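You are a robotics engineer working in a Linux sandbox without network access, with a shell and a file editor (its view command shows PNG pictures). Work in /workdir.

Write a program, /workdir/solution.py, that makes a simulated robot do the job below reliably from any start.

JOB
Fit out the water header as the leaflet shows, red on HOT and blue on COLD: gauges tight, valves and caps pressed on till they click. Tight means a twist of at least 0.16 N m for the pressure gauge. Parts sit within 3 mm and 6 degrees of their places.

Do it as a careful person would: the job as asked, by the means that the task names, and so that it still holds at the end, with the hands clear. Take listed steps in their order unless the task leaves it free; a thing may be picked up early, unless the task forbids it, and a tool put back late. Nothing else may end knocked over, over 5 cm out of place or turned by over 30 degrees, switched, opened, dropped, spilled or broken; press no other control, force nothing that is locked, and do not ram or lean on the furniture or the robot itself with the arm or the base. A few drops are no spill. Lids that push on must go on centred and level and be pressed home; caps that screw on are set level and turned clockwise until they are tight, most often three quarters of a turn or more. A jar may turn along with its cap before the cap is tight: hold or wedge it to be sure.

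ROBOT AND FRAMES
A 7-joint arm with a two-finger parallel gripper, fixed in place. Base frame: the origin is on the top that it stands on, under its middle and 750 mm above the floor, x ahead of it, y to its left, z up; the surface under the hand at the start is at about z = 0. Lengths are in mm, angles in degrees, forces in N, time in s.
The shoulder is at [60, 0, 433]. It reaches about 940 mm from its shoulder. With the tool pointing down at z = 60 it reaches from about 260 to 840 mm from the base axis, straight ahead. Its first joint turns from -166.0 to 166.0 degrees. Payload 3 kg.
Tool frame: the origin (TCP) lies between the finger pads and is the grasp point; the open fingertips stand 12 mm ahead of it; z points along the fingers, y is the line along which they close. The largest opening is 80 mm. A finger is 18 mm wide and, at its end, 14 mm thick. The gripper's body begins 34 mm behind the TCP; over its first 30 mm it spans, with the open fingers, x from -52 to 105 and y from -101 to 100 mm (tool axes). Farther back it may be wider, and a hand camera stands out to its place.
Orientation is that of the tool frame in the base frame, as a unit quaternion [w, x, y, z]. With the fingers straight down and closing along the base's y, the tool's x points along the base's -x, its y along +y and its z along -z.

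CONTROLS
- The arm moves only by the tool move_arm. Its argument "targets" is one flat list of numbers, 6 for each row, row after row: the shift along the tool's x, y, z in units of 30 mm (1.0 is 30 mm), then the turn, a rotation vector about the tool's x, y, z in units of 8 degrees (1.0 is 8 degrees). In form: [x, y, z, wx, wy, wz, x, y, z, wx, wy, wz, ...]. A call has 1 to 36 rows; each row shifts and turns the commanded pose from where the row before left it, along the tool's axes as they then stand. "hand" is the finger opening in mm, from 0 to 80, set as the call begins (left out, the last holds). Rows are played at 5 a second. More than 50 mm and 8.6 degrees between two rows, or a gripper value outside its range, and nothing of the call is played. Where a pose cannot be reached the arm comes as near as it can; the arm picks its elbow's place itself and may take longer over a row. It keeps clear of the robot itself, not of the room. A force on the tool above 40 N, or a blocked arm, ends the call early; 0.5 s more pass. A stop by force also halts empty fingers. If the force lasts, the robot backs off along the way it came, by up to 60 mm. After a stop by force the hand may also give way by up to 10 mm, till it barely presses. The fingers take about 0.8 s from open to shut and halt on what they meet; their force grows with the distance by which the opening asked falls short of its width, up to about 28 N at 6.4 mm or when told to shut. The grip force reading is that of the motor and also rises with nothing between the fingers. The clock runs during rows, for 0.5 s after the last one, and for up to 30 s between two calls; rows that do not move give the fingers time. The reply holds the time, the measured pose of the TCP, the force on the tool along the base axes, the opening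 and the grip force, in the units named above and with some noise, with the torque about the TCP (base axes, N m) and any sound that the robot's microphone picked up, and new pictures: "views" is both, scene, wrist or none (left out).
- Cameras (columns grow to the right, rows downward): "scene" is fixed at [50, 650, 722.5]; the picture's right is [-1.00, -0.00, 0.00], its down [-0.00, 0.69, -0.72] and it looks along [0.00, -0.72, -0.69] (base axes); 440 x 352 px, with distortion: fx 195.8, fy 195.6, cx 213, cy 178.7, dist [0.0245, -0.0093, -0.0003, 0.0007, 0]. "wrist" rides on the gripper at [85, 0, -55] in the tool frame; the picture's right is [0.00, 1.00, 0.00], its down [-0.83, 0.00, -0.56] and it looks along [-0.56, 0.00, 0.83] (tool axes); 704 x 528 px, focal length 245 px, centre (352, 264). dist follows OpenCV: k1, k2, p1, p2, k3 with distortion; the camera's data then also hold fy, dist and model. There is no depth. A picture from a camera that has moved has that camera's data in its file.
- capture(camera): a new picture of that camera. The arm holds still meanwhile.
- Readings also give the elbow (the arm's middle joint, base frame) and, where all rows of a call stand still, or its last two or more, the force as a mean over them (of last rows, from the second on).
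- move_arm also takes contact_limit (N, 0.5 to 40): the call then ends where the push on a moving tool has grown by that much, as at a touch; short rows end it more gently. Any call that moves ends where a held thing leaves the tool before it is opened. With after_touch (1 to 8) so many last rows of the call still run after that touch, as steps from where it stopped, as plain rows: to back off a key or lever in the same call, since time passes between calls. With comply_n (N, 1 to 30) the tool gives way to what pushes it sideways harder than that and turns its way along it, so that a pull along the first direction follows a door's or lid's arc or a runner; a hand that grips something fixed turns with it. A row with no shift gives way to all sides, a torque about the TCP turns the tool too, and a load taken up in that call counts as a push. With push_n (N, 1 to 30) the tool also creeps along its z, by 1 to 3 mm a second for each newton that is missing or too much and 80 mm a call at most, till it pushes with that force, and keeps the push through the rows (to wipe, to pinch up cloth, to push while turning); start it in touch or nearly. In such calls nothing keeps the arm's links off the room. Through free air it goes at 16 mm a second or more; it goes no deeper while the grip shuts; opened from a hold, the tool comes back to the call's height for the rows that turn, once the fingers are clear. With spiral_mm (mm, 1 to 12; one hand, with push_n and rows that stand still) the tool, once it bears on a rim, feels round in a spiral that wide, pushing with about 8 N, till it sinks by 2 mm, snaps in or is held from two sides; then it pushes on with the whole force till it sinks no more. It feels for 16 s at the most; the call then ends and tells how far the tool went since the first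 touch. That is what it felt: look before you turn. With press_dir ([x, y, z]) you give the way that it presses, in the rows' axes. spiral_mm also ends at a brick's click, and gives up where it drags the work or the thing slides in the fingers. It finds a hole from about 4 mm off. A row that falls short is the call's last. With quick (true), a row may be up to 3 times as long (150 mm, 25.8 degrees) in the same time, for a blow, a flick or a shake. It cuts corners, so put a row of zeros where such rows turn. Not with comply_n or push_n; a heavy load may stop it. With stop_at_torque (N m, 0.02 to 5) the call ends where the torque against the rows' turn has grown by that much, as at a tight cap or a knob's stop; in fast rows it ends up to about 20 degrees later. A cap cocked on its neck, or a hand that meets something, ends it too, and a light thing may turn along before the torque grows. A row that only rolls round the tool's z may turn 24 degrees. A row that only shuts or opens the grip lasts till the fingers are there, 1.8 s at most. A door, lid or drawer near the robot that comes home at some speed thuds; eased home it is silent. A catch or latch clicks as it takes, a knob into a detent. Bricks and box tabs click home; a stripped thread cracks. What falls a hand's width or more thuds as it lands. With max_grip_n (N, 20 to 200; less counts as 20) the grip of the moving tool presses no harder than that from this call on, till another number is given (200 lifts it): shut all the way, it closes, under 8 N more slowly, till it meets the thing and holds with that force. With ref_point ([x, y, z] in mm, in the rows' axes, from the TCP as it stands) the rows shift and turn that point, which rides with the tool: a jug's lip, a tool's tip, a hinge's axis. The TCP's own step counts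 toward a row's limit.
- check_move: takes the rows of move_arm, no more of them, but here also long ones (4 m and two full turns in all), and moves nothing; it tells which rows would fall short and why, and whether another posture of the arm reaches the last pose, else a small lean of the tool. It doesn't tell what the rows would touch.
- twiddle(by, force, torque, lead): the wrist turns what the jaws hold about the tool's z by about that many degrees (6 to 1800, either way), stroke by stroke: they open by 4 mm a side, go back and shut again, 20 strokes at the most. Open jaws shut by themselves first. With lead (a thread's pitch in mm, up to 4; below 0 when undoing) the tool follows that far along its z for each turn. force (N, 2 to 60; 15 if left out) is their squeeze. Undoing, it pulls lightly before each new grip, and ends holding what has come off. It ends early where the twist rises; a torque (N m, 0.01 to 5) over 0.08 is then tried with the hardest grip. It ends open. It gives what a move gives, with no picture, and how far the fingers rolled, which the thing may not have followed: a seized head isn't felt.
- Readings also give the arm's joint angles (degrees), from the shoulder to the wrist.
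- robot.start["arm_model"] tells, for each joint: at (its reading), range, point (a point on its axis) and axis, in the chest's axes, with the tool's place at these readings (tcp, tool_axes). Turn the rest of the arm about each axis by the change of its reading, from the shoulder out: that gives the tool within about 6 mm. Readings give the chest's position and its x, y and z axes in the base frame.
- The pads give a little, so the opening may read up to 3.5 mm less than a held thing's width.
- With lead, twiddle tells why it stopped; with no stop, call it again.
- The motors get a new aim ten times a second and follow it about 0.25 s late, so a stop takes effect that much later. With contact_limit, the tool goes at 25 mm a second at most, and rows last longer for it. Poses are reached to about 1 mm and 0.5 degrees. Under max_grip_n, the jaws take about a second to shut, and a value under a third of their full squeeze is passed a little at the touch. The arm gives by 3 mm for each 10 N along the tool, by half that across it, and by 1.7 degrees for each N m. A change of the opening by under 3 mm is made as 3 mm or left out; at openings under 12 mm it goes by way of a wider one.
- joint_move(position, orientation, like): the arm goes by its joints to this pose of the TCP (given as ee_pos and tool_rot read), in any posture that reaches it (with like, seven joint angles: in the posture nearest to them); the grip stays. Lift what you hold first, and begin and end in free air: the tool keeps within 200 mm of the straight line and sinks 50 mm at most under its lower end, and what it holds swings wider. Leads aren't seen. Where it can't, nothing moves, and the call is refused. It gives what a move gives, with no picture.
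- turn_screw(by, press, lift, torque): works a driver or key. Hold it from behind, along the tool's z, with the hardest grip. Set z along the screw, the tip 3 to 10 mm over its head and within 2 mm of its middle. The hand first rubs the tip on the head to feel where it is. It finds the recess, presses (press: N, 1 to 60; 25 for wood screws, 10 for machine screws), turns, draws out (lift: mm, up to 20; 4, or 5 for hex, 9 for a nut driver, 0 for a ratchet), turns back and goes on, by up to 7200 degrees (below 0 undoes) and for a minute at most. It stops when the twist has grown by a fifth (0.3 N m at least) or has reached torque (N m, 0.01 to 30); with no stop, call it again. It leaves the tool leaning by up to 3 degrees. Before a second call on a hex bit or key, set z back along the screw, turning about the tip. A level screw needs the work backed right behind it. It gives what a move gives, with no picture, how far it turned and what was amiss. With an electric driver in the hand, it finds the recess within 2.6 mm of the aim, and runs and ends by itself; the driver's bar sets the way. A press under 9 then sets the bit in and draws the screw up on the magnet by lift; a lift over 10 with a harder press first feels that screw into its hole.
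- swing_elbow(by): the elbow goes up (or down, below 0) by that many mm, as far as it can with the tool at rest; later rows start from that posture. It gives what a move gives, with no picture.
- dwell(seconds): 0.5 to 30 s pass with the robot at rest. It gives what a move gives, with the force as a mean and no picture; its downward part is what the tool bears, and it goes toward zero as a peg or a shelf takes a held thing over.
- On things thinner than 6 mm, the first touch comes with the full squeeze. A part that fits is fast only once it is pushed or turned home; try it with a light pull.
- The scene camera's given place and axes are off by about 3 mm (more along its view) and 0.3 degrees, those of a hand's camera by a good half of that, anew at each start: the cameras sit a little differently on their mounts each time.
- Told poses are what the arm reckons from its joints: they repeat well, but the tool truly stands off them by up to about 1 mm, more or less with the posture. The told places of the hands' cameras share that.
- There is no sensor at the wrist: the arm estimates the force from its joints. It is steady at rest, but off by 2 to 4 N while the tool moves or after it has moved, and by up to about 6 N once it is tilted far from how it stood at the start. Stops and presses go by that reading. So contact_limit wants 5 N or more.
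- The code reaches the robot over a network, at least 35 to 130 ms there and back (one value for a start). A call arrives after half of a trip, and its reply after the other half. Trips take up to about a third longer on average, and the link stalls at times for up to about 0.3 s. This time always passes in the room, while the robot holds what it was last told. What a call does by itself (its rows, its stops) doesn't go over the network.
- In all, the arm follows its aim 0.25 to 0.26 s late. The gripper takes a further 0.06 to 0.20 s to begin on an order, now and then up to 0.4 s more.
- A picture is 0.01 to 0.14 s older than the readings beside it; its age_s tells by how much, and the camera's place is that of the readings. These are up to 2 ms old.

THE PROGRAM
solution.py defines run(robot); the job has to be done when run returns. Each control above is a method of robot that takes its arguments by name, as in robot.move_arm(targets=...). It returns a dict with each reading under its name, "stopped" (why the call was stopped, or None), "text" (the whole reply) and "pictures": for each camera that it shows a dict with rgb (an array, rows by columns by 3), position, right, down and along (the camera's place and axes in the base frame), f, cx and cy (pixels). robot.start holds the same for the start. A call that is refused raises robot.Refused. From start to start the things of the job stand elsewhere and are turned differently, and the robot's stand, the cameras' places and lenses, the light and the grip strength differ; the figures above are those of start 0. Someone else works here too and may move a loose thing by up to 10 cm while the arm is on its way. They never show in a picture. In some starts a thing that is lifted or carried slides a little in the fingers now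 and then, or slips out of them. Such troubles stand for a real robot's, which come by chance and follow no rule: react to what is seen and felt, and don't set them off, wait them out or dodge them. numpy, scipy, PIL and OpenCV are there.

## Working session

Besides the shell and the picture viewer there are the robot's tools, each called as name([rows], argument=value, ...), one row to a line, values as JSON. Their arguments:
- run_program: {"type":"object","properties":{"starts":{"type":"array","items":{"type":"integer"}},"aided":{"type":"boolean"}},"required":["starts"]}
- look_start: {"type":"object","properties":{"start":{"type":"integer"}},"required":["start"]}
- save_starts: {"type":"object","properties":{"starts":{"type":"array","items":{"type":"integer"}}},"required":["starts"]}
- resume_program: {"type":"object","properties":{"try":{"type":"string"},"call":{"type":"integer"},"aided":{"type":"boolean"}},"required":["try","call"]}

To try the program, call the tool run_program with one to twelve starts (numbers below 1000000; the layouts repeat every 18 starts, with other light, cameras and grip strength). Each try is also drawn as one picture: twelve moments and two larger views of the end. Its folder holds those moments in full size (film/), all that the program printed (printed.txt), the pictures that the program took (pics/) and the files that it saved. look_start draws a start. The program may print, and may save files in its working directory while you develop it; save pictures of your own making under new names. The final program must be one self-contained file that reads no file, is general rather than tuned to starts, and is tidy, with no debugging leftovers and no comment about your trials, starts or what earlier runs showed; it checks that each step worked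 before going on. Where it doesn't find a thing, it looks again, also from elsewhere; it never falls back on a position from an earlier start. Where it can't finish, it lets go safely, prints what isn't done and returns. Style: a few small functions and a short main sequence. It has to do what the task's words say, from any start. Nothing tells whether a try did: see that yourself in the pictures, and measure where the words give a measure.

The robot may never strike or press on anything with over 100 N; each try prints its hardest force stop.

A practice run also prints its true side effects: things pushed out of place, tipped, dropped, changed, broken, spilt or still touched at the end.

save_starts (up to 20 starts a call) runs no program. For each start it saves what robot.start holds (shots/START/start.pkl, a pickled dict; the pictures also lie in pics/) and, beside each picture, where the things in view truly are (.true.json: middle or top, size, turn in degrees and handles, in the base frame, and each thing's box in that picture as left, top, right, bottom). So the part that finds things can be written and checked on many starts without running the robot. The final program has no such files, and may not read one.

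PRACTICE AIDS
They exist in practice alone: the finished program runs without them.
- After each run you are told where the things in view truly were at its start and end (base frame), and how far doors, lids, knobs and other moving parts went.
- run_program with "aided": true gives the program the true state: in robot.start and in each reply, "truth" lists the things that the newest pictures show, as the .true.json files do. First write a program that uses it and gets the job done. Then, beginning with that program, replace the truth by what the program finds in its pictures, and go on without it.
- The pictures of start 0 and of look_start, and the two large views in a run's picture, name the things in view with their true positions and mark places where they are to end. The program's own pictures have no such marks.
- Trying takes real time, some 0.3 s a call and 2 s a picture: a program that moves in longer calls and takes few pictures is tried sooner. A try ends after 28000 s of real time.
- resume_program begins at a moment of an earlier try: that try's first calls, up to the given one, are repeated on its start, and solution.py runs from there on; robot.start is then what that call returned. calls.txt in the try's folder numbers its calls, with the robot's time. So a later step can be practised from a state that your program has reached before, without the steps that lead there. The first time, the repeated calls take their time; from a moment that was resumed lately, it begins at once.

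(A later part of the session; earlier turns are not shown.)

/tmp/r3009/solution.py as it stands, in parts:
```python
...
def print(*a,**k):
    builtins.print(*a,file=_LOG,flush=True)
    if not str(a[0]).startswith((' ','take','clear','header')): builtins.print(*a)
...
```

run_program(starts=[5999,6000,6001,6002,6003,6004,6005,6006,6007,6008,6009,6010])

```text
start 5999: the program ran to its end; ended at 1345 s after 778 calls; force stops 0; side effects: none; picture: runs/051_start5999/film.png
truly, at the start (base frame, mm): red pipe stub middle [284.0, 271.0, 45.0], turned -51.0 degrees; red pipe stub middle [252.0, 310.0, 45.0], turned -51.0 degrees; red pipe stub middle [221.0, 349.0, 45.0], turned -51.0 degrees; blue pipe stub middle [628.0, -76.0, 45.0], turned -51.0 degrees; blue pipe stub middle [659.0, -115.0, 45.0], turned -51.0 degrees; blue pipe stub middle [691.0, -153.0, 45.0], turned -51.0 degrees; red valve middle [287.0, -38.0, 11.0], turned 126.0 degrees; test cap middle [212.0, 192.0, 14.0], turned 96.0 degrees; red valve middle [170.0, 435.0, 11.0], turned 48.0 degrees; test cap middle [319.0, 337.0, 14.0], turned -87.0 degrees; red valve middle [132.0, 270.0, 11.0], turned -157.0 degrees; test cap middle [-55.0, 263.0, 14.0], turned 82.0 degrees; blue valve middle [574.0, -190.0, 11.0], turned -5.0 degrees; test cap middle [462.0, -51.0, 14.0], turned 109.0 degrees; blue valve middle [383.0, -219.0, 11.0], turned -123.0 degrees; test cap middle [381.0, 32.0, 14.0], turned 84.0 degrees
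truly, at the end (base frame, mm): red pipe stub middle [500.0, 110.0, 134.0], turned 175.0 degrees; red pipe stub middle [448.0, 164.0, 134.0], turned -178.0 degrees; red pipe stub middle [394.0, 216.0, 134.0], turned 129.0 degrees; blue pipe stub middle [334.0, 157.0, 134.0], turned -163.0 degrees; blue pipe stub middle [387.0, 105.0, 134.0], turned -133.0 degrees; blue pipe stub middle [441.0, 52.0, 134.0], turned -139.0 degrees; red valve middle [390.0, 213.0, 85.0], turned -45.0 degrees; test cap middle [501.0, 110.0, 170.0], turned 121.0 degrees; red valve middle [443.0, 160.0, 85.0], turned -45.0 degrees; test cap middle [334.0, 157.0, 170.0], turned -87.0 degrees; red valve middle [496.0, 107.0, 85.0], turned -46.0 degrees; test cap middle [441.0, 52.0, 170.0], turned 127.0 degrees; blue valve middle [330.0, 153.0, 85.0], turned -44.0 degrees; test cap middle [448.0, 163.0, 170.0], turned 149.0 degrees; blue valve middle [437.0, 48.0, 85.0], turned -44.0 degrees; test cap middle [394.0, 216.0, 170.0], turned 128.0 degrees
All parts are fitted.

start 6000: the program ran to its end; ended at 1351 s after 781 calls; force stops 0; side effects: none; picture: runs/051_start6000/film.png
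truly, at the start (base frame, mm): red pipe stub middle [272.0, 343.0, 45.0], turned -45.0 degrees; red pipe stub middle [237.0, 378.0, 45.0], turned -45.0 degrees; red pipe stub middle [201.0, 414.0, 45.0], turned -45.0 degrees; blue pipe stub middle [653.0, -15.0, 45.0], turned -54.0 degrees; blue pipe stub middle [682.0, -55.0, 45.0], turned -54.0 degrees; blue pipe stub middle [711.0, -96.0, 45.0], turned -54.0 degrees; red valve middle [297.0, 436.0, 11.0], turned 105.0 degrees; test cap middle [288.0, 164.0, 14.0], turned 165.0 degrees; red valve middle [334.0, 86.0, 11.0], turned 110.0 degrees; test cap middle [223.0, 57.0, 14.0], turned -43.0 degrees; red valve middle [170.0, 293.0, 11.0], turned -24.0 degrees; test cap middle [42.0, 334.0, 14.0], turned -28.0 degrees; blue valve middle [362.0, -24.0, 11.0], turned -86.0 degrees; test cap middle [484.0, -1.0, 14.0], turned 152.0 degrees; blue valve middle [521.0, -80.0, 11.0], turned -71.0 degrees; test cap middle [489.0, -167.0, 14.0], turned 168.0 degrees
truly, at the end (base frame, mm): red pipe stub middle [393.0, 289.0, 134.0], turned -75.0 degrees; red pipe stub middle [446.0, 235.0, 134.0], turned -44.0 degrees; red pipe stub middle [499.0, 183.0, 134.0], turned -57.0 degrees; blue pipe stub middle [335.0, 229.0, 134.0], turned -153.0 degrees; blue pipe stub middle [387.0, 176.0, 134.0], turned -150.0 degrees; blue pipe stub middle [440.0, 123.0, 134.0], turned -149.0 degrees; red valve middle [496.0, 178.0, 85.0], turned -44.0 degrees; test cap middle [387.0, 177.0, 170.0], turned -166.0 degrees; red valve middle [443.0, 231.0, 85.0], turned -45.0 degrees; test cap middle [440.0, 123.0, 170.0], turned 6.0 degrees; red valve middle [390.0, 284.0, 85.0], turned -46.0 degrees; test cap middle [335.0, 229.0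, 170.0], turned -70.0 degrees; blue valve middle [436.0, 119.0, 85.0], turned -45.0 degrees; test cap middle [393.0, 289.0, 170.0], turned -162.0 degrees; blue valve middle [383.0, 172.0, 85.0], turned -45.0 degrees; test cap middle [499.0, 183.0, 170.0], turned 77.0 degrees
All parts are fitted.

start 6001: the program ran to its end; ended at 1192 s after 727 calls; force stops 0; side effects: none; picture: runs/051_start6001/film.png
truly, at the start (base frame, mm): red pipe stub middle [435.0, -50.0, 45.0], turned -90.0 degrees; red pipe stub middle [435.0, 0.0, 45.0], turned -90.0 degrees; red pipe stub middle [435.0, 50.0, 45.0], turned -90.0 degrees; blue pipe stub middle [399.0, -528.0, 45.0], turned -102.0 degrees; blue pipe stub middle [388.0, -577.0, 45.0], turned -102.0 degrees; blue pipe stub middle [377.0, -626.0, 45.0], turned -102.0 degrees; red valve middle [288.0, -283.0, 11.0], turned 98.0 degrees; test cap middle [309.0, -167.0, 14.0], turned -19.0 degrees; red valve middle [257.0, 135.0, 11.0], turned -28.0 degrees; test cap middle [507.0, -50.0, 14.0], turned 59.0 degrees; red valve middle [498.0, 13.0, 11.0], turned -148.0 degrees; test cap middle [335.0, -40.0, 14.0], turned -94.0 degrees; blue valve middle [288.0, -241.0, 11.0], turned -79.0 degrees; test cap middle [155.0, -383.0, 14.0], turned 32.0 degrees; blue valve middle [252.0, -388.0, 11.0], turned 68.0 degrees; test cap middle [495.0, -623.0, 14.0], turned -156.0 degrees
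truly, at the end (base frame, mm): red pipe stub middle [482.0, -250.0, 134.0], turned -120.0 degrees; red pipe stub middle [482.0, -325.0, 134.0], turned -89.0 degrees; red pipe stub middle [482.0, -175.0, 134.0], turned -90.0 degrees; blue pipe stub middle [399.0, -175.0, 134.0], turned 170.0 degrees; blue pipe stub middle [398.0, -250.0, 134.0], turned -84.0 degrees; blue pipe stub middle [399.0, -326.0, 134.0], turned -87.0 degrees; red valve middle [476.0, -250.0, 85.0], turned -90.0 degrees; test cap middle [399.0, -326.0, 170.0], turned 19.0 degrees; red valve middle [476.0, -175.0, 85.0], turned -91.0 degrees; test cap middle [482.0, -250.0, 170.0], turned 33.0 degrees; red valve middle [476.0, -325.0, 85.0], turned -90.0 degrees; test cap middle [399.0, -250.0, 170.0], turned -85.0 degrees; blue valve middle [392.0, -175.0, 85.0], turned -89.0 degrees; test cap middle [482.0, -175.0, 170.0], turned 46.0 degrees; blue valve middle [392.0, -325.0, 85.0], turned -90.0 degrees; test cap middle [482.0, -325.0, 170.0], turned 113.0 degrees
All parts are fitted.

start 6002: the program ran to its end; ended at 1484 s after 843 calls; force stops 0; side effects: none; picture: runs/051_start6002/film.png
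truly, at the start (base frame, mm): red pipe stub middle [315.0, 212.0, 45.0], turned -96.0 degrees; blue pipe stub middle [468.0, -200.0, 45.0], turned -105.0 degrees; blue pipe stub middle [456.0, -248.0, 45.0], turned -105.0 degrees; blue pipe stub middle [443.0, -297.0, 45.0], turned -105.0 degrees; red valve middle [413.0, 383.0, 11.0], turned -19.0 degrees; test cap middle [254.0, 142.0, 14.0], turned -136.0 degrees; red valve middle [425.0, 526.0, 11.0], turned -24.0 degrees; test cap middle [335.0, 85.0, 14.0], turned 178.0 degrees; red valve middle [504.0, 276.0, 11.0], turned -92.0 degrees; test cap middle [334.0, 152.0, 14.0], turned 152.0 degrees; blue valve middle [208.0, -444.0, 11.0], turned -148.0 degrees; test cap middle [256.0, -70.0, 14.0], turned -176.0 degrees; blue valve middle [129.0, -193.0, 11.0], turned -70.0 degrees; test cap middle [201.0, 51.0, 14.0], turned -108.0 degrees; blue valve middle [302.0, -290.0, 11.0], turned -13.0 degrees; test cap middle [206.0, -74.0, 14.0], turned 158.0 degrees
truly, at the end (base frame, mm): red pipe stub middle [482.0, 174.0, 134.0], turned 177.0 degrees; red pipe stub middle [482.0, 24.0, 134.0], turned -91.0 degrees; red pipe stub middle [482.0, 99.0, 134.0], turned 134.0 degrees; blue pipe stub middle [399.0, 174.0, 134.0], turned 178.0 degrees; blue pipe stub middle [399.0, 99.0, 134.0], turned 165.0 degrees; blue pipe stub middle [398.0, 25.0, 134.0], turned -30.0 degrees; red valve middle [476.0, 175.0, 85.0], turned -89.0 degrees; test cap middle [399.0, 174.0, 170.0], turned -111.0 degrees; red valve middle [476.0, 100.0, 85.0], turned -89.0 degrees; test cap middle [482.0, 99.0, 170.0], turned 179.0 degrees; red valve middle [476.0, 25.0, 85.0], turned -89.0 degrees; test cap middle [482.0, 173.0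, 170.0], turned 137.0 degrees; blue valve middle [392.0, 100.0, 85.0], turned -89.0 degrees; test cap middle [399.0, 99.0, 170.0], turned 154.0 degrees; blue valve middle [392.0, 25.0, 85.0], turned -90.0 degrees; test cap middle [483.0, 24.0, 170.0], turned -77.0 degrees
All parts are fitted.

start 6003: the program ran to its end; ended at 1370 s after 748 calls; force stops 0; side effects: none; picture: runs/051_start6003/film.png
truly, at the start (base frame, mm): red pipe stub middle [426.0, -9.0, 45.0], turned -97.0 degrees; red pipe stub middle [432.0, 41.0, 45.0], turned -97.0 degrees; red pipe stub middle [438.0, 90.0, 45.0], turned -97.0 degrees; blue pipe stub middle [407.0, -478.0, 45.0], turned -101.0 degrees; blue pipe stub middle [397.0, -527.0, 45.0], turned -101.0 degrees; blue pipe stub middle [388.0, -576.0, 45.0], turned -101.0 degrees; red valve middle [518.0, 88.0, 11.0], turned 143.0 degrees; test cap middle [477.0, 219.0, 14.0], turned 157.0 degrees; red valve middle [296.0, -81.0, 11.0], turned 118.0 degrees; test cap middle [213.0, 171.0, 14.0], turned 3.0 degrees; red valve middle [515.0, -17.0, 11.0], turned -176.0 degrees; test cap middle [322.0, 121.0, 14.0], turned -123.0 degrees; blue valve middle [333.0, -281.0, 12.0], turned -15.0 degrees; test cap middle [207.0, -314.0, 14.0], turned 87.0 degrees; blue valve middle [326.0, -734.0, 11.0], turned 180.0 degrees; test cap middle [134.0, -638.0, 14.0], turned -104.0 degrees
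truly, at the end (base frame, mm): red pipe stub middle [482.0, -275.0, 134.0], turned -150.0 degrees; red pipe stub middle [482.0, -201.0, 134.0], turned -166.0 degrees; red pipe stub middle [482.0, -125.0, 134.0], turned -165.0 degrees; blue pipe stub middle [398.0, -125.0, 134.0], turned -161.0 degrees; blue pipe stub middle [398.0, -275.0, 134.0], turned -60.0 degrees; red valve middle [476.0, -125.0, 85.0], turned -89.0 degrees; test cap middle [482.0, -275.0, 170.0], turned 67.0 degrees; red valve middle [476.0, -200.0, 85.0], turned -90.0 degrees; test cap middle [398.0, -275.0, 170.0], turned 5.0 degrees; red valve middle [476.0, -275.0, 85.0], turned -90.0 degrees; test cap middle [398.0, -200.0, 170.0], turned -173.0 degrees; blue valve middle [392.0, -275.0, 85.0], turned -89.0 degrees; test cap middle [398.0, -125.0, 170.0], turned 111.0 degrees; blue valve middle [392.0, -125.0, 85.0], turned -91.0 degrees; test cap middle [482.0, -125.0, 170.0], turned -89.0 degrees; blue valve middle [392.0, -200.0, 85.0], turned -90.0 degrees
All parts are fitted.

start 6004: the program ran to its end; ended at 1429 s after 804 calls; force stops 0; side effects: none; picture: runs/051_start6004/film.png
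truly, at the start (base frame, mm): red pipe stub middle [427.0, 281.0, 45.0], turned -81.0 degrees; red pipe stub middle [420.0, 331.0, 45.0], turned -81.0 degrees; red pipe stub middle [412.0, 380.0, 45.0], turned -81.0 degrees; blue pipe stub middle [360.0, -189.0, 45.0], turned -95.0 degrees; blue pipe stub middle [355.0, -238.0, 45.0], turned -95.0 degrees; blue pipe stub middle [351.0, -288.0, 45.0], turned -95.0 degrees; red valve middle [230.0, 412.0, 11.0], turned -12.0 degrees; test cap middle [367.0, 481.0, 14.0], turned 77.0 degrees; red valve middle [517.0, 511.0, 11.0], turned -92.0 degrees; test cap middle [284.0, 83.0, 14.0], turned -63.0 degrees; red valve middle [509.0, 288.0, 11.0], turned 79.0 degrees; test cap middle [259.0, 537.0, 14.0], turned 159.0 degrees; blue valve middle [105.0, -281.0, 11.0], turned 66.0 degrees; test cap middle [495.0, -183.0, 14.0], turned -88.0 degrees; blue valve middle [484.0, -380.0, 11.0], turned 80.0 degrees; test cap middle [287.0, -3.0, 14.0], turned 54.0 degrees
truly, at the end (base frame, mm): red pipe stub middle [483.0, 25.0, 134.0], turned 179.0 degrees; red pipe stub middle [483.0, 175.0, 134.0], turned 137.0 degrees; red pipe stub middle [482.0, 100.0, 134.0], turned 135.0 degrees; blue pipe stub middle [398.0, 25.0, 134.0], turned -27.0 degrees; blue pipe stub middle [399.0, 176.0, 134.0], turned -127.0 degrees; red valve middle [476.0, 100.0, 85.0], turned -90.0 degrees; test cap middle [482.0, 101.0, 170.0], turned 28.0 degrees; red valve middle [476.0, 175.0, 85.0], turned -89.0 degrees; test cap middle [398.0, 25.0, 170.0], turned -104.0 degrees; red valve middle [476.0, 25.0, 85.0], turned -89.0 degrees; test cap middle [399.0, 176.0, 170.0], turned -55.0 degrees; blue valve middle [392.0, 175.0, 85.0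], turned -90.0 degrees; test cap middle [399.0, 101.0, 170.0], turned 179.0 degrees; blue valve middle [392.0, 100.0, 85.0], turned -90.0 degrees; test cap middle [483.0, 175.0, 170.0], turned 24.0 degrees; blue valve middle [392.0, 25.0, 85.0], turned -90.0 degrees
All parts are fitted.

start 6005: the program ran to its end; ended at 1387 s after 772 calls; force stops 0; side effects: none; picture: runs/051_start6005/film.png
truly, at the start (base frame, mm): red pipe stub middle [247.0, 259.0, 45.0], turned -66.0 degrees; red pipe stub middle [227.0, 305.0, 45.0], turned -66.0 degrees; red pipe stub middle [206.0, 351.0, 45.0], turned -66.0 degrees; blue pipe stub middle [710.0, -23.0, 45.0], turned -36.0 degrees; blue pipe stub middle [750.0, -52.0, 45.0], turned -36.0 degrees; blue pipe stub middle [791.0, -82.0, 45.0], turned -36.0 degrees; red valve middle [339.0, 88.0, 11.0], turned -113.0 degrees; test cap middle [279.0, 124.0, 14.0], turned -131.0 degrees; red valve middle [319.0, 393.0, 11.0], turned -4.0 degrees; test cap middle [248.0, 72.0, 14.0], turned 28.0 degrees; red valve middle [106.0, 504.0, 11.0], turned -76.0 degrees; test cap middle [220.0, 429.0, 14.0], turned 115.0 degrees; blue valve middle [572.0, -152.0, 11.0], turned -130.0 degrees; test cap middle [665.0, -234.0, 14.0], turned -66.0 degrees; blue valve middle [354.0, -63.0, 11.0], turned -170.0 degrees; test cap middle [509.0, -28.0, 14.0], turned -87.0 degrees
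truly, at the end (base frame, mm): red pipe stub middle [535.0, 146.0, 134.0], turned -74.0 degrees; red pipe stub middle [482.0, 199.0, 134.0], turned -45.0 degrees; red pipe stub middle [429.0, 252.0, 134.0], turned -46.0 degrees; blue pipe stub middle [370.0, 193.0, 134.0], turned -135.0 degrees; blue pipe stub middle [423.0, 139.0, 134.0], turned -122.0 degrees; blue pipe stub middle [477.0, 87.0, 134.0], turned -61.0 degrees; red valve middle [531.0, 142.0, 85.0], turned -45.0 degrees; test cap middle [477.0, 87.0, 170.0], turned -86.0 degrees; red valve middle [478.0, 195.0, 85.0], turned -46.0 degrees; test cap middle [482.0, 199.0, 170.0], turned 73.0 degrees; red valve middle [425.0, 248.0, 85.0], turned -46.0 degrees; test cap middle [535.0, 146.0, 170.0], turned -55.0 degrees; blue valve middle [419.0, 136.0, 85.0], turned -46.0 degrees; test cap middle [370.0, 193.0, 170.0], turned -9.0 degrees; blue valve middle [366.0, 189.0, 85.0], turned -45.0 degrees; test cap middle [429.0, 252.0, 170.0], turned -34.0 degrees
All parts are fitted.

start 6006: the program ran to its end; ended at 1481 s after 858 calls; force stops 0; side effects: none; picture: runs/051_start6006/film.png
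truly, at the start (base frame, mm): red pipe stub middle [435.0, 100.0, 45.0], turned -90.0 degrees; red pipe stub middle [435.0, 150.0, 45.0], turned -90.0 degrees; red pipe stub middle [435.0, 200.0, 45.0], turned -90.0 degrees; blue pipe stub middle [421.0, -411.0, 45.0], turned -92.0 degrees; blue pipe stub middle [420.0, -461.0, 45.0], turned -92.0 degrees; blue pipe stub middle [418.0, -511.0, 45.0], turned -92.0 degrees; red valve middle [285.0, -162.0, 11.0], turned -121.0 degrees; test cap middle [204.0, 113.0, 14.0], turned 132.0 degrees; red valve middle [272.0, -65.0, 11.0], turned -70.0 degrees; test cap middle [403.0, 330.0, 14.0], turned -29.0 degrees; red valve middle [522.0, 178.0, 11.0], turned -178.0 degrees; test cap middle [434.0, 408.0, 14.0], turned 125.0 degrees; blue valve middle [90.0, -385.0, 11.0], turned 86.0 degrees; test cap middle [189.0, -67.0, 14.0], turned 89.0 degrees; blue valve middle [496.0, -409.0, 11.0], turned 150.0 degrees; test cap middle [319.0, -316.0, 14.0], turned 109.0 degrees
truly, at the end (base frame, mm): red pipe stub middle [482.0, -176.0, 134.0], turned -46.0 degrees; red pipe stub middle [482.0, -25.0, 134.0], turned -135.0 degrees; red pipe stub middle [482.0, -100.0, 134.0], turned -133.0 degrees; blue pipe stub middle [398.0, -25.0, 134.0], turned -28.0 degrees; blue pipe stub middle [398.0, -101.0, 134.0], turned -177.0 degrees; blue pipe stub middle [398.0, -176.0, 134.0], turned -178.0 degrees; red valve middle [476.0, -25.0, 85.0], turned -90.0 degrees; test cap middle [398.0, -101.0, 170.0], turned 129.0 degrees; red valve middle [476.0, -100.0, 85.0], turned -90.0 degrees; test cap middle [482.0, -25.0, 170.0], turned -75.0 degrees; red valve middle [476.0, -175.0, 85.0], turned -89.0 degrees; test cap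 middle [482.0, -100.0, 170.0], turned -5.0 degrees; blue valve middle [392.0, -25.0, 85.0], turned -90.0 degrees; test cap middle [398.0, -176.0, 170.0], turned 101.0 degrees; blue valve middle [392.0, -175.0, 85.0], turned -90.0 degrees; test cap middle [399.0, -25.0, 170.0], turned 79.0 degrees
The red valve on HOT outlet 3: the part slipped out of the fingers.
The blue valve on COLD outlet 3: the part slipped out of the fingers.
All parts are fitted.

start 6007: the program ran to its end; ended at 1243 s after 721 calls; force stops 0; side effects: none; picture: runs/051_start6007/film.png
truly, at the start (base frame, mm): red pipe stub middle [390.0, 221.0, 45.0], turned -46.0 degrees; red pipe stub middle [355.0, 257.0, 45.0], turned -46.0 degrees; red pipe stub middle [321.0, 293.0, 45.0], turned -46.0 degrees; blue pipe stub middle [739.0, -135.0, 45.0], turned -48.0 degrees; blue pipe stub middle [772.0, -172.0, 45.0], turned -48.0 degrees; blue pipe stub middle [806.0, -209.0, 45.0], turned -48.0 degrees; red valve middle [435.0, 301.0, 11.0], turned 147.0 degrees; test cap middle [396.0, -31.0, 14.0], turned -132.0 degrees; red valve middle [115.0, 334.0, 11.0], turned -48.0 degrees; test cap middle [260.0, 427.0, 14.0], turned 4.0 degrees; red valve middle [297.0, 90.0, 11.0], turned 34.0 degrees; test cap middle [244.0, 238.0, 14.0], turned -169.0 degrees; blue valve middle [549.0, -225.0, 11.0], turned 95.0 degrees; test cap middle [665.0, -351.0, 14.0], turned -17.0 degrees; blue valve middle [738.0, -404.0, 11.0], turned -124.0 degrees; test cap middle [661.0, -150.0, 14.0], turned -92.0 degrees
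truly, at the end (base frame, mm): red pipe stub middle [499.0, 182.0, 134.0], turned 15.0 degrees; red pipe stub middle [606.0, 76.0, 134.0], turned 15.0 degrees; red pipe stub middle [552.0, 129.0, 134.0], turned -3.0 degrees; blue pipe stub middle [440.0, 123.0, 134.0], turned 1.0 degrees; blue pipe stub middle [546.0, 17.0, 134.0], turned -78.0 degrees; blue pipe stub middle [494.0, 71.0, 134.0], turned -78.0 degrees; red valve middle [602.0, 72.0, 85.0], turned -44.0 degrees; test cap middle [440.0, 123.0, 170.0], turned -15.0 degrees; red valve middle [549.0, 125.0, 85.0], turned -45.0 degrees; test cap middle [499.0, 182.0, 170.0], turned 44.0 degrees; red valve middle [496.0, 178.0, 85.0], turned -44.0 degrees; test cap middle [494.0, 71.0, 170.0], turned -122.0 degrees; blue valve middle [490.0, 66.0, 85.0], turned -45.0 degrees; test cap middle [552.0, 129.0, 170.0], turned 21.0 degrees; blue valve middle [543.0, 12.0, 85.0], turned -45.0 degrees; test cap middle [606.0, 76.0, 170.0], turned -16.0 degrees
All parts are fitted.

start 6008: the program ran to its end; ended at 1334 s after 801 calls; force stops 0; side effects: none; picture: runs/051_start6008/film.png
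truly, at the start (base frame, mm): red pipe stub middle [366.0, 265.0, 45.0], turned -46.0 degrees; red pipe stub middle [332.0, 301.0, 45.0], turned -46.0 degrees; red pipe stub middle [297.0, 337.0, 45.0], turned -46.0 degrees; blue pipe stub middle [734.0, -3.0, 45.0], turned -47.0 degrees; blue pipe stub middle [768.0, -39.0, 45.0], turned -47.0 degrees; blue pipe stub middle [802.0, -76.0, 45.0], turned -47.0 degrees; red valve middle [337.0, 111.0, 11.0], turned -97.0 degrees; test cap middle [183.0, 317.0, 14.0], turned -90.0 degrees; red valve middle [331.0, 428.0, 11.0], turned -128.0 degrees; test cap middle [392.0, 1.0, 14.0], turned 21.0 degrees; red valve middle [400.0, 342.0, 11.0], turned -165.0 degrees; test cap middle [142.0, 235.0, 14.0], turned 36.0 degrees; blue valve middle [378.0, -121.0, 11.0], turned -140.0 degrees; test cap middle [572.0, -126.0, 14.0], turned 162.0 degrees; blue valve middle [627.0, -302.0, 11.0], turned 171.0 degrees; test cap middle [702.0, -268.0, 14.0], turned 32.0 degrees
truly, at the end (base frame, mm): red pipe stub middle [570.0, 112.0, 134.0], turned 18.0 degrees; red pipe stub middle [464.0, 217.0, 134.0], turned -44.0 degrees; red pipe stub middle [518.0, 165.0, 134.0], turned -59.0 degrees; blue pipe stub middle [405.0, 159.0, 134.0], turned -17.0 degrees; blue pipe stub middle [458.0, 105.0, 134.0], turned -17.0 degrees; blue pipe stub middle [511.0, 53.0, 134.0], turned -72.0 degrees; red valve middle [460.0, 213.0, 85.0], turned -44.0 degrees; test cap middle [570.0, 112.0, 170.0], turned -75.0 degrees; red valve middle [514.0, 160.0, 85.0], turned -44.0 degrees; test cap middle [458.0, 105.0, 170.0], turned 59.0 degrees; red valve middle [567.0, 107.0, 85.0], turned -44.0 degrees; test cap middle [512.0, 53.0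, 170.0], turned 82.0 degrees; blue valve middle [454.0, 101.0, 85.0], turned -45.0 degrees; test cap middle [405.0, 159.0, 170.0], turned 103.0 degrees; blue valve middle [401.0, 154.0, 85.0], turned -45.0 degrees; test cap middle [518.0, 165.0, 170.0], turned 32.0 degrees
The red valve on HOT outlet 1: the part slipped out of the fingers.
All parts are fitted.

start 6009: the program ran to its end; ended at 1356 s after 758 calls; force stops 0; side effects: none; picture: runs/051_start6009/film.png
truly, at the start (base frame, mm): red pipe stub middle [429.0, 41.0, 45.0], turned -93.0 degrees; red pipe stub middle [431.0, 91.0, 45.0], turned -93.0 degrees; red pipe stub middle [433.0, 141.0, 45.0], turned -93.0 degrees; blue pipe stub middle [441.0, -425.0, 45.0], turned -89.0 degrees; blue pipe stub middle [442.0, -475.0, 45.0], turned -89.0 degrees; blue pipe stub middle [443.0, -525.0, 45.0], turned -89.0 degrees; red valve middle [512.0, 36.0, 11.0], turned 44.0 degrees; test cap middle [321.0, -230.0, 14.0], turned -120.0 degrees; red valve middle [219.0, -111.0, 11.0], turned -166.0 degrees; test cap middle [286.0, 52.0, 14.0], turned 28.0 degrees; red valve middle [332.0, -70.0, 14.0], turned -21.0 degrees; test cap middle [355.0, 170.0, 14.0], turned 165.0 degrees; blue valve middle [480.0, -600.0, 11.0], turned -179.0 degrees; test cap middle [337.0, -472.0, 14.0], turned -86.0 degrees; blue valve middle [234.0, -303.0, 11.0], turned 67.0 degrees; test cap middle [395.0, -663.0, 14.0], turned -6.0 degrees
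truly, at the end (base frame, mm): red pipe stub middle [482.0, -224.0, 134.0], turned -46.0 degrees; red pipe stub middle [482.0, -149.0, 134.0], turned 134.0 degrees; red pipe stub middle [482.0, -74.0, 134.0], turned -134.0 degrees; blue pipe stub middle [398.0, -75.0, 134.0], turned 9.0 degrees; blue pipe stub middle [398.0, -150.0, 134.0], turned 13.0 degrees; blue pipe stub middle [398.0, -225.0, 134.0], turned -33.0 degrees; red valve middle [476.0, -150.0, 85.0], turned -91.0 degrees; test cap middle [398.0, -225.0, 170.0], turned -119.0 degrees; red valve middle [476.0, -75.0, 85.0], turned -90.0 degrees; test cap middle [398.0, -150.0, 170.0], turned -34.0 degrees; red valve middle [476.0, -225.0, 85.0], turned -90.0 degrees; test cap middle [399.0, -75.0, 170.0], turned 48.0 degrees; blue valve middle [392.0, -150.0, 85.0], turned -91.0 degrees; test cap middle [482.0, -223.0, 170.0], turned -163.0 degrees; blue valve middle [392.0, -75.0, 85.0], turned -92.0 degrees; test cap middle [482.0, -74.0, 170.0], turned -85.0 degrees
All parts are fitted.

start 6010: the program ran to its end; ended at 1659 s after 928 calls; force stops 0; side effects: none; picture: runs/051_start6010/film.png
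truly, at the start (base frame, mm): red pipe stub middle [233.0, 280.0, 45.0], turned -55.0 degrees; red pipe stub middle [205.0, 321.0, 45.0], turned -55.0 degrees; red pipe stub middle [176.0, 362.0, 45.0], turned -55.0 degrees; blue pipe stub middle [581.0, -31.0, 45.0], turned -52.0 degrees; blue pipe stub middle [612.0, -71.0, 45.0], turned -52.0 degrees; blue pipe stub middle [643.0, -110.0, 45.0], turned -52.0 degrees; red valve middle [13.0, 426.0, 11.0], turned 55.0 degrees; test cap middle [251.0, -55.0, 14.0], turned 68.0 degrees; red valve middle [296.0, 365.0, 11.0], turned 143.0 degrees; test cap middle [20.0, 324.0, 14.0], turned -10.0 degrees; red valve middle [188.0, 117.0, 11.0], turned -83.0 degrees; test cap middle [79.0, 447.0, 14.0], turned -100.0 degrees; blue valve middle [700.0, -212.0, 11.0], turned 127.0 degrees; test cap middle [345.0, 23.0, 14.0], turned -61.0 degrees; blue valve middle [763.0, -121.0, 11.0], turned 156.0 degrees; test cap middle [514.0, -293.0, 14.0], turned -11.0 degrees
truly, at the end (base frame, mm): red pipe stub middle [465.0, 147.0, 134.0], turned -108.0 degrees; red pipe stub middle [412.0, 200.0, 134.0], turned -18.0 degrees; red pipe stub middle [359.0, 253.0, 134.0], turned 134.0 degrees; blue pipe stub middle [299.0, 194.0, 134.0], turned -137.0 degrees; blue pipe stub middle [352.0, 140.0, 134.0], turned -164.0 degrees; blue pipe stub middle [405.0, 87.0, 134.0], turned -149.0 degrees; red valve middle [355.0, 248.0, 85.0], turned -44.0 degrees; test cap middle [352.0, 141.0, 170.0], turned -55.0 degrees; red valve middle [408.0, 196.0, 85.0], turned -44.0 degrees; test cap middle [299.0, 194.0, 170.0], turned -92.0 degrees; red valve middle [461.0, 142.0, 85.0], turned -44.0 degrees; test cap middle [412.0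, 201.0, 170.0], turned -86.0 degrees; blue valve middle [348.0, 136.0, 85.0], turned -44.0 degrees; test cap middle [406.0, 87.0, 170.0], turned -8.0 degrees; blue valve middle [295.0, 189.0, 85.0], turned -45.0 degrees; test cap middle [359.0, 254.0, 170.0], turned -5.0 degrees
The red valve on HOT outlet 1: the part slipped out of the fingers.
The blue valve on COLD outlet 1: the part slipped out of the fingers.
The blue valve on COLD outlet 1: the part slipped out of the fingers.
The blue valve on COLD outlet 1: the blue valve sits askew in the fingers.
All parts are fitted.
```

```bash
cd /workdir; for d in runs/051_*; do cmp solution.py $d/solution.py || echo differs $d; done; echo compared; grep -n "DBG\|open(\|pickle\|truth" solution.py; python3 - <<'E'
from PIL import Image, ImageDraw
import glob,re
ds=sorted(glob.glob('runs/051_*'))
W=Image.new('RGB',(4*440,3*330))
for i,d in enumerate(ds):
    fs=sorted(glob.glob(d+'/pics/*wrist.png'),key=lambda f:int(re.findall(r'(\d+)_wrist',f)[0]))
    im=Image.open(fs[-1]).crop((120,55,520,355)).resize((440,330),Image.LANCZOS)
    ImageDraw.Draw(im).text((4,4),d[-4:],fill='yellow')
    W.paste(im,(440*(i%4),330*(i//4)))
W.save('view/a.png')
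import numpy as np
# header origin/heading from the true valve middles; caps as listed at the end
R={5999:(-45,[(390,213,1),(443,160,1),(496,107,1),(330,153,0),(437,48,0)],[(501,110),(334,157),(441,52),(448,163),(394,216)]),
6000:(-45,[(496,178,1),(443,231,1),(390,284,1),(436,119,0),(383,172,0)],[(387,177),(440,123),(335,229),(393,289),(499,183)]),
6001:(-90,[(476,-250,1),(476,-175,1),(476,-325,1)],[(399,-326),(482,-250),(399,-250),(482,-175),(482,-325)]),
6002:(-90,[(476,175,1),(476,100,1),(476,25,1)],[(399,174),(482,99),(482,173),(399,99),(483,24)]),
6003:(-90,[(476,-125,1),(476,-200,1),(476,-275,1)],[(482,-275),(398,-275),(398,-200),(398,-125),(482,-125)]),
6004:(-90,[(476,100,1),(476,175,1),(476,25,1)],[(482,101),(398,25),(399,176),(399,101),(483,175)]),
6005:(-45,[(531,142,1),(478,195,1),(425,248,1)],[(477,87),(482,199),(535,146),(370,193),(429,252)]),
6006:(-90,[(476,-25,1),(476,-100,1),(476,-175,1)],[(398,-101),(482,-25),(482,-100),(398,-176),(399,-25)]),
6007:(-45,[(602,72,1),(549,125,1),(496,178,1)],[(440,123),(499,182),(494,71),(552,129),(606,76)]),
6008:(-45,[(460,213,1),(514,160,1),(567,107,1)],[(570,112),(458,105),(512,53),(405,159),(518,165)]),
6009:(-90,[(476,-150,1),(476,-75,1),(476,-225,1)],[(398,-225),(398,-150),(399,-75),(482,-223),(482,-74)]),
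6010:(-45,[(355,248,1),(408,196,1),(461,142,1)],[(352,141),(299,194),(412,201),(406,87),(359,254)])}
for s,(a,V,C) in R.items():
    x=np.array([np.cos(np.radians(a)),np.sin(np.radians(a))]); y=np.array([-x[1],x[0]])
    o=np.mean([v[:2] for v in V if v[2]],0)+6*y-42*y
    P=np.array([o+i*75*x+j*42*y for i in(-1,0,1) for j in(-1,1)])
    print(s,'worst cap offset',round(max(np.linalg.norm(P-c,axis=1).min() for c in C),1))
E
cat runs/051_*/printed.txt | sed 's/.*: //' | sort | uniq -c; grep -lv "All parts" runs/051_*/printed.txt
```

```text
compared
5999 worst cap offset 1.5
6000 worst cap offset 1.5
6001 worst cap offset 1.4
6002 worst cap offset 2.0
6003 worst cap offset 0.0
6004 worst cap offset 1.4
6005 worst cap offset 1.1
6006 worst cap offset 1.0
6007 worst cap offset 1.3
6008 worst cap offset 1.3
6009 worst cap offset 2.0
6010 worst cap offset 1.4
     12 All parts are fitted.
      1 the blue valve sits askew in the fingers.
      6 the part slipped out of the fingers.
runs/051_start6006/printed.txt
runs/051_start6008/printed.txt
runs/051_start6010/printed.txt
```

View /workdir/view/a.png

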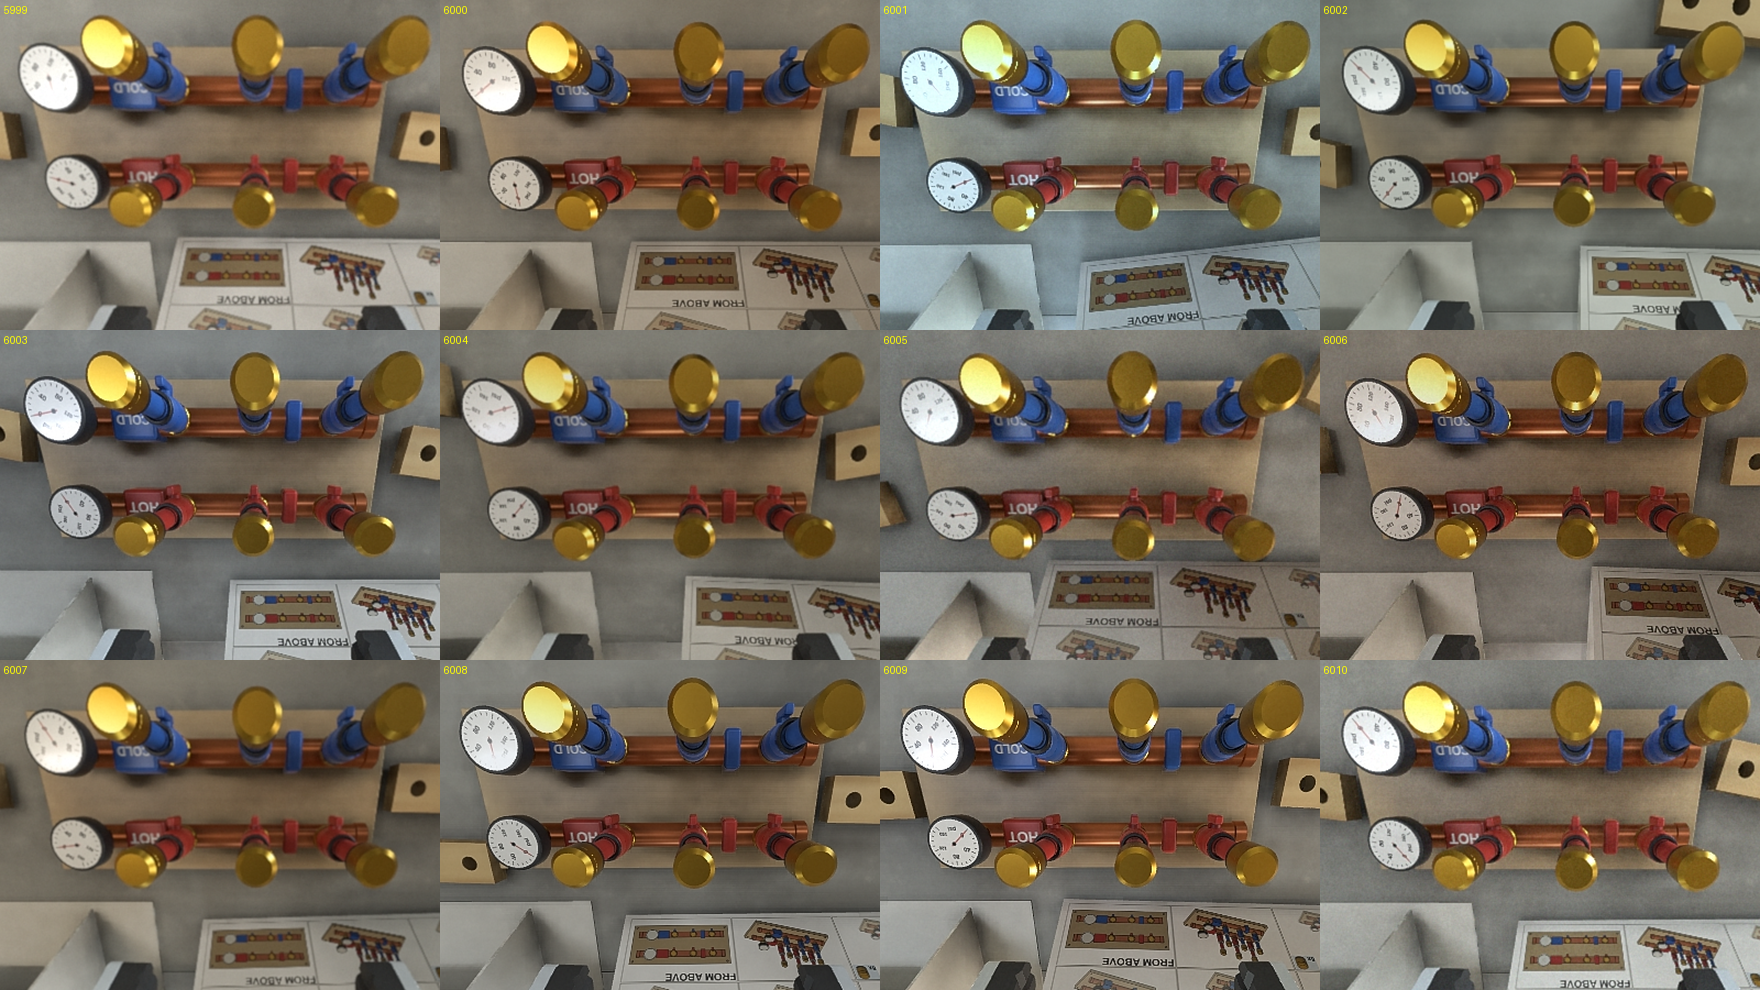

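```bash
cd /workdir && wc -l solution.py && python3 -c "import ast;t=ast.parse(open('solution.py').read());print([n.name for n in t.body if isinstance(n,ast.FunctionDef) and n.name=='run'])" && grep -nE "open\(|pickle|np\.load|imread|imwrite|truth" solution.py | head; ls -lt --time-style=full-iso | head -8
```

```text
1919 solution.py
['run']
total 132
drwxr-xr-x 163 agent agent  4096 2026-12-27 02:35:52.121652242 +0000 runs
drwxr-xr-x   2 agent agent  4096 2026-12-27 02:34:49.914748961 +0000 __pycache__
-rw-r--r--   1 agent agent 96212 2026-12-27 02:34:49.809649614 +0000 solution.py
drwxr-xr-x   2 agent agent  4096 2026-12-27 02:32:27.577643614 +0000 dev
drwxr-xr-x   2 agent agent  4096 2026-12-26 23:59:25.115442909 +0000 src
drwxr-xr-x  38 agent agent  4096 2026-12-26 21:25:04.556865719 +0000 shots
drwxr-xr-x   2 agent agent  4096 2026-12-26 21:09:52.888827266 +0000 view
```

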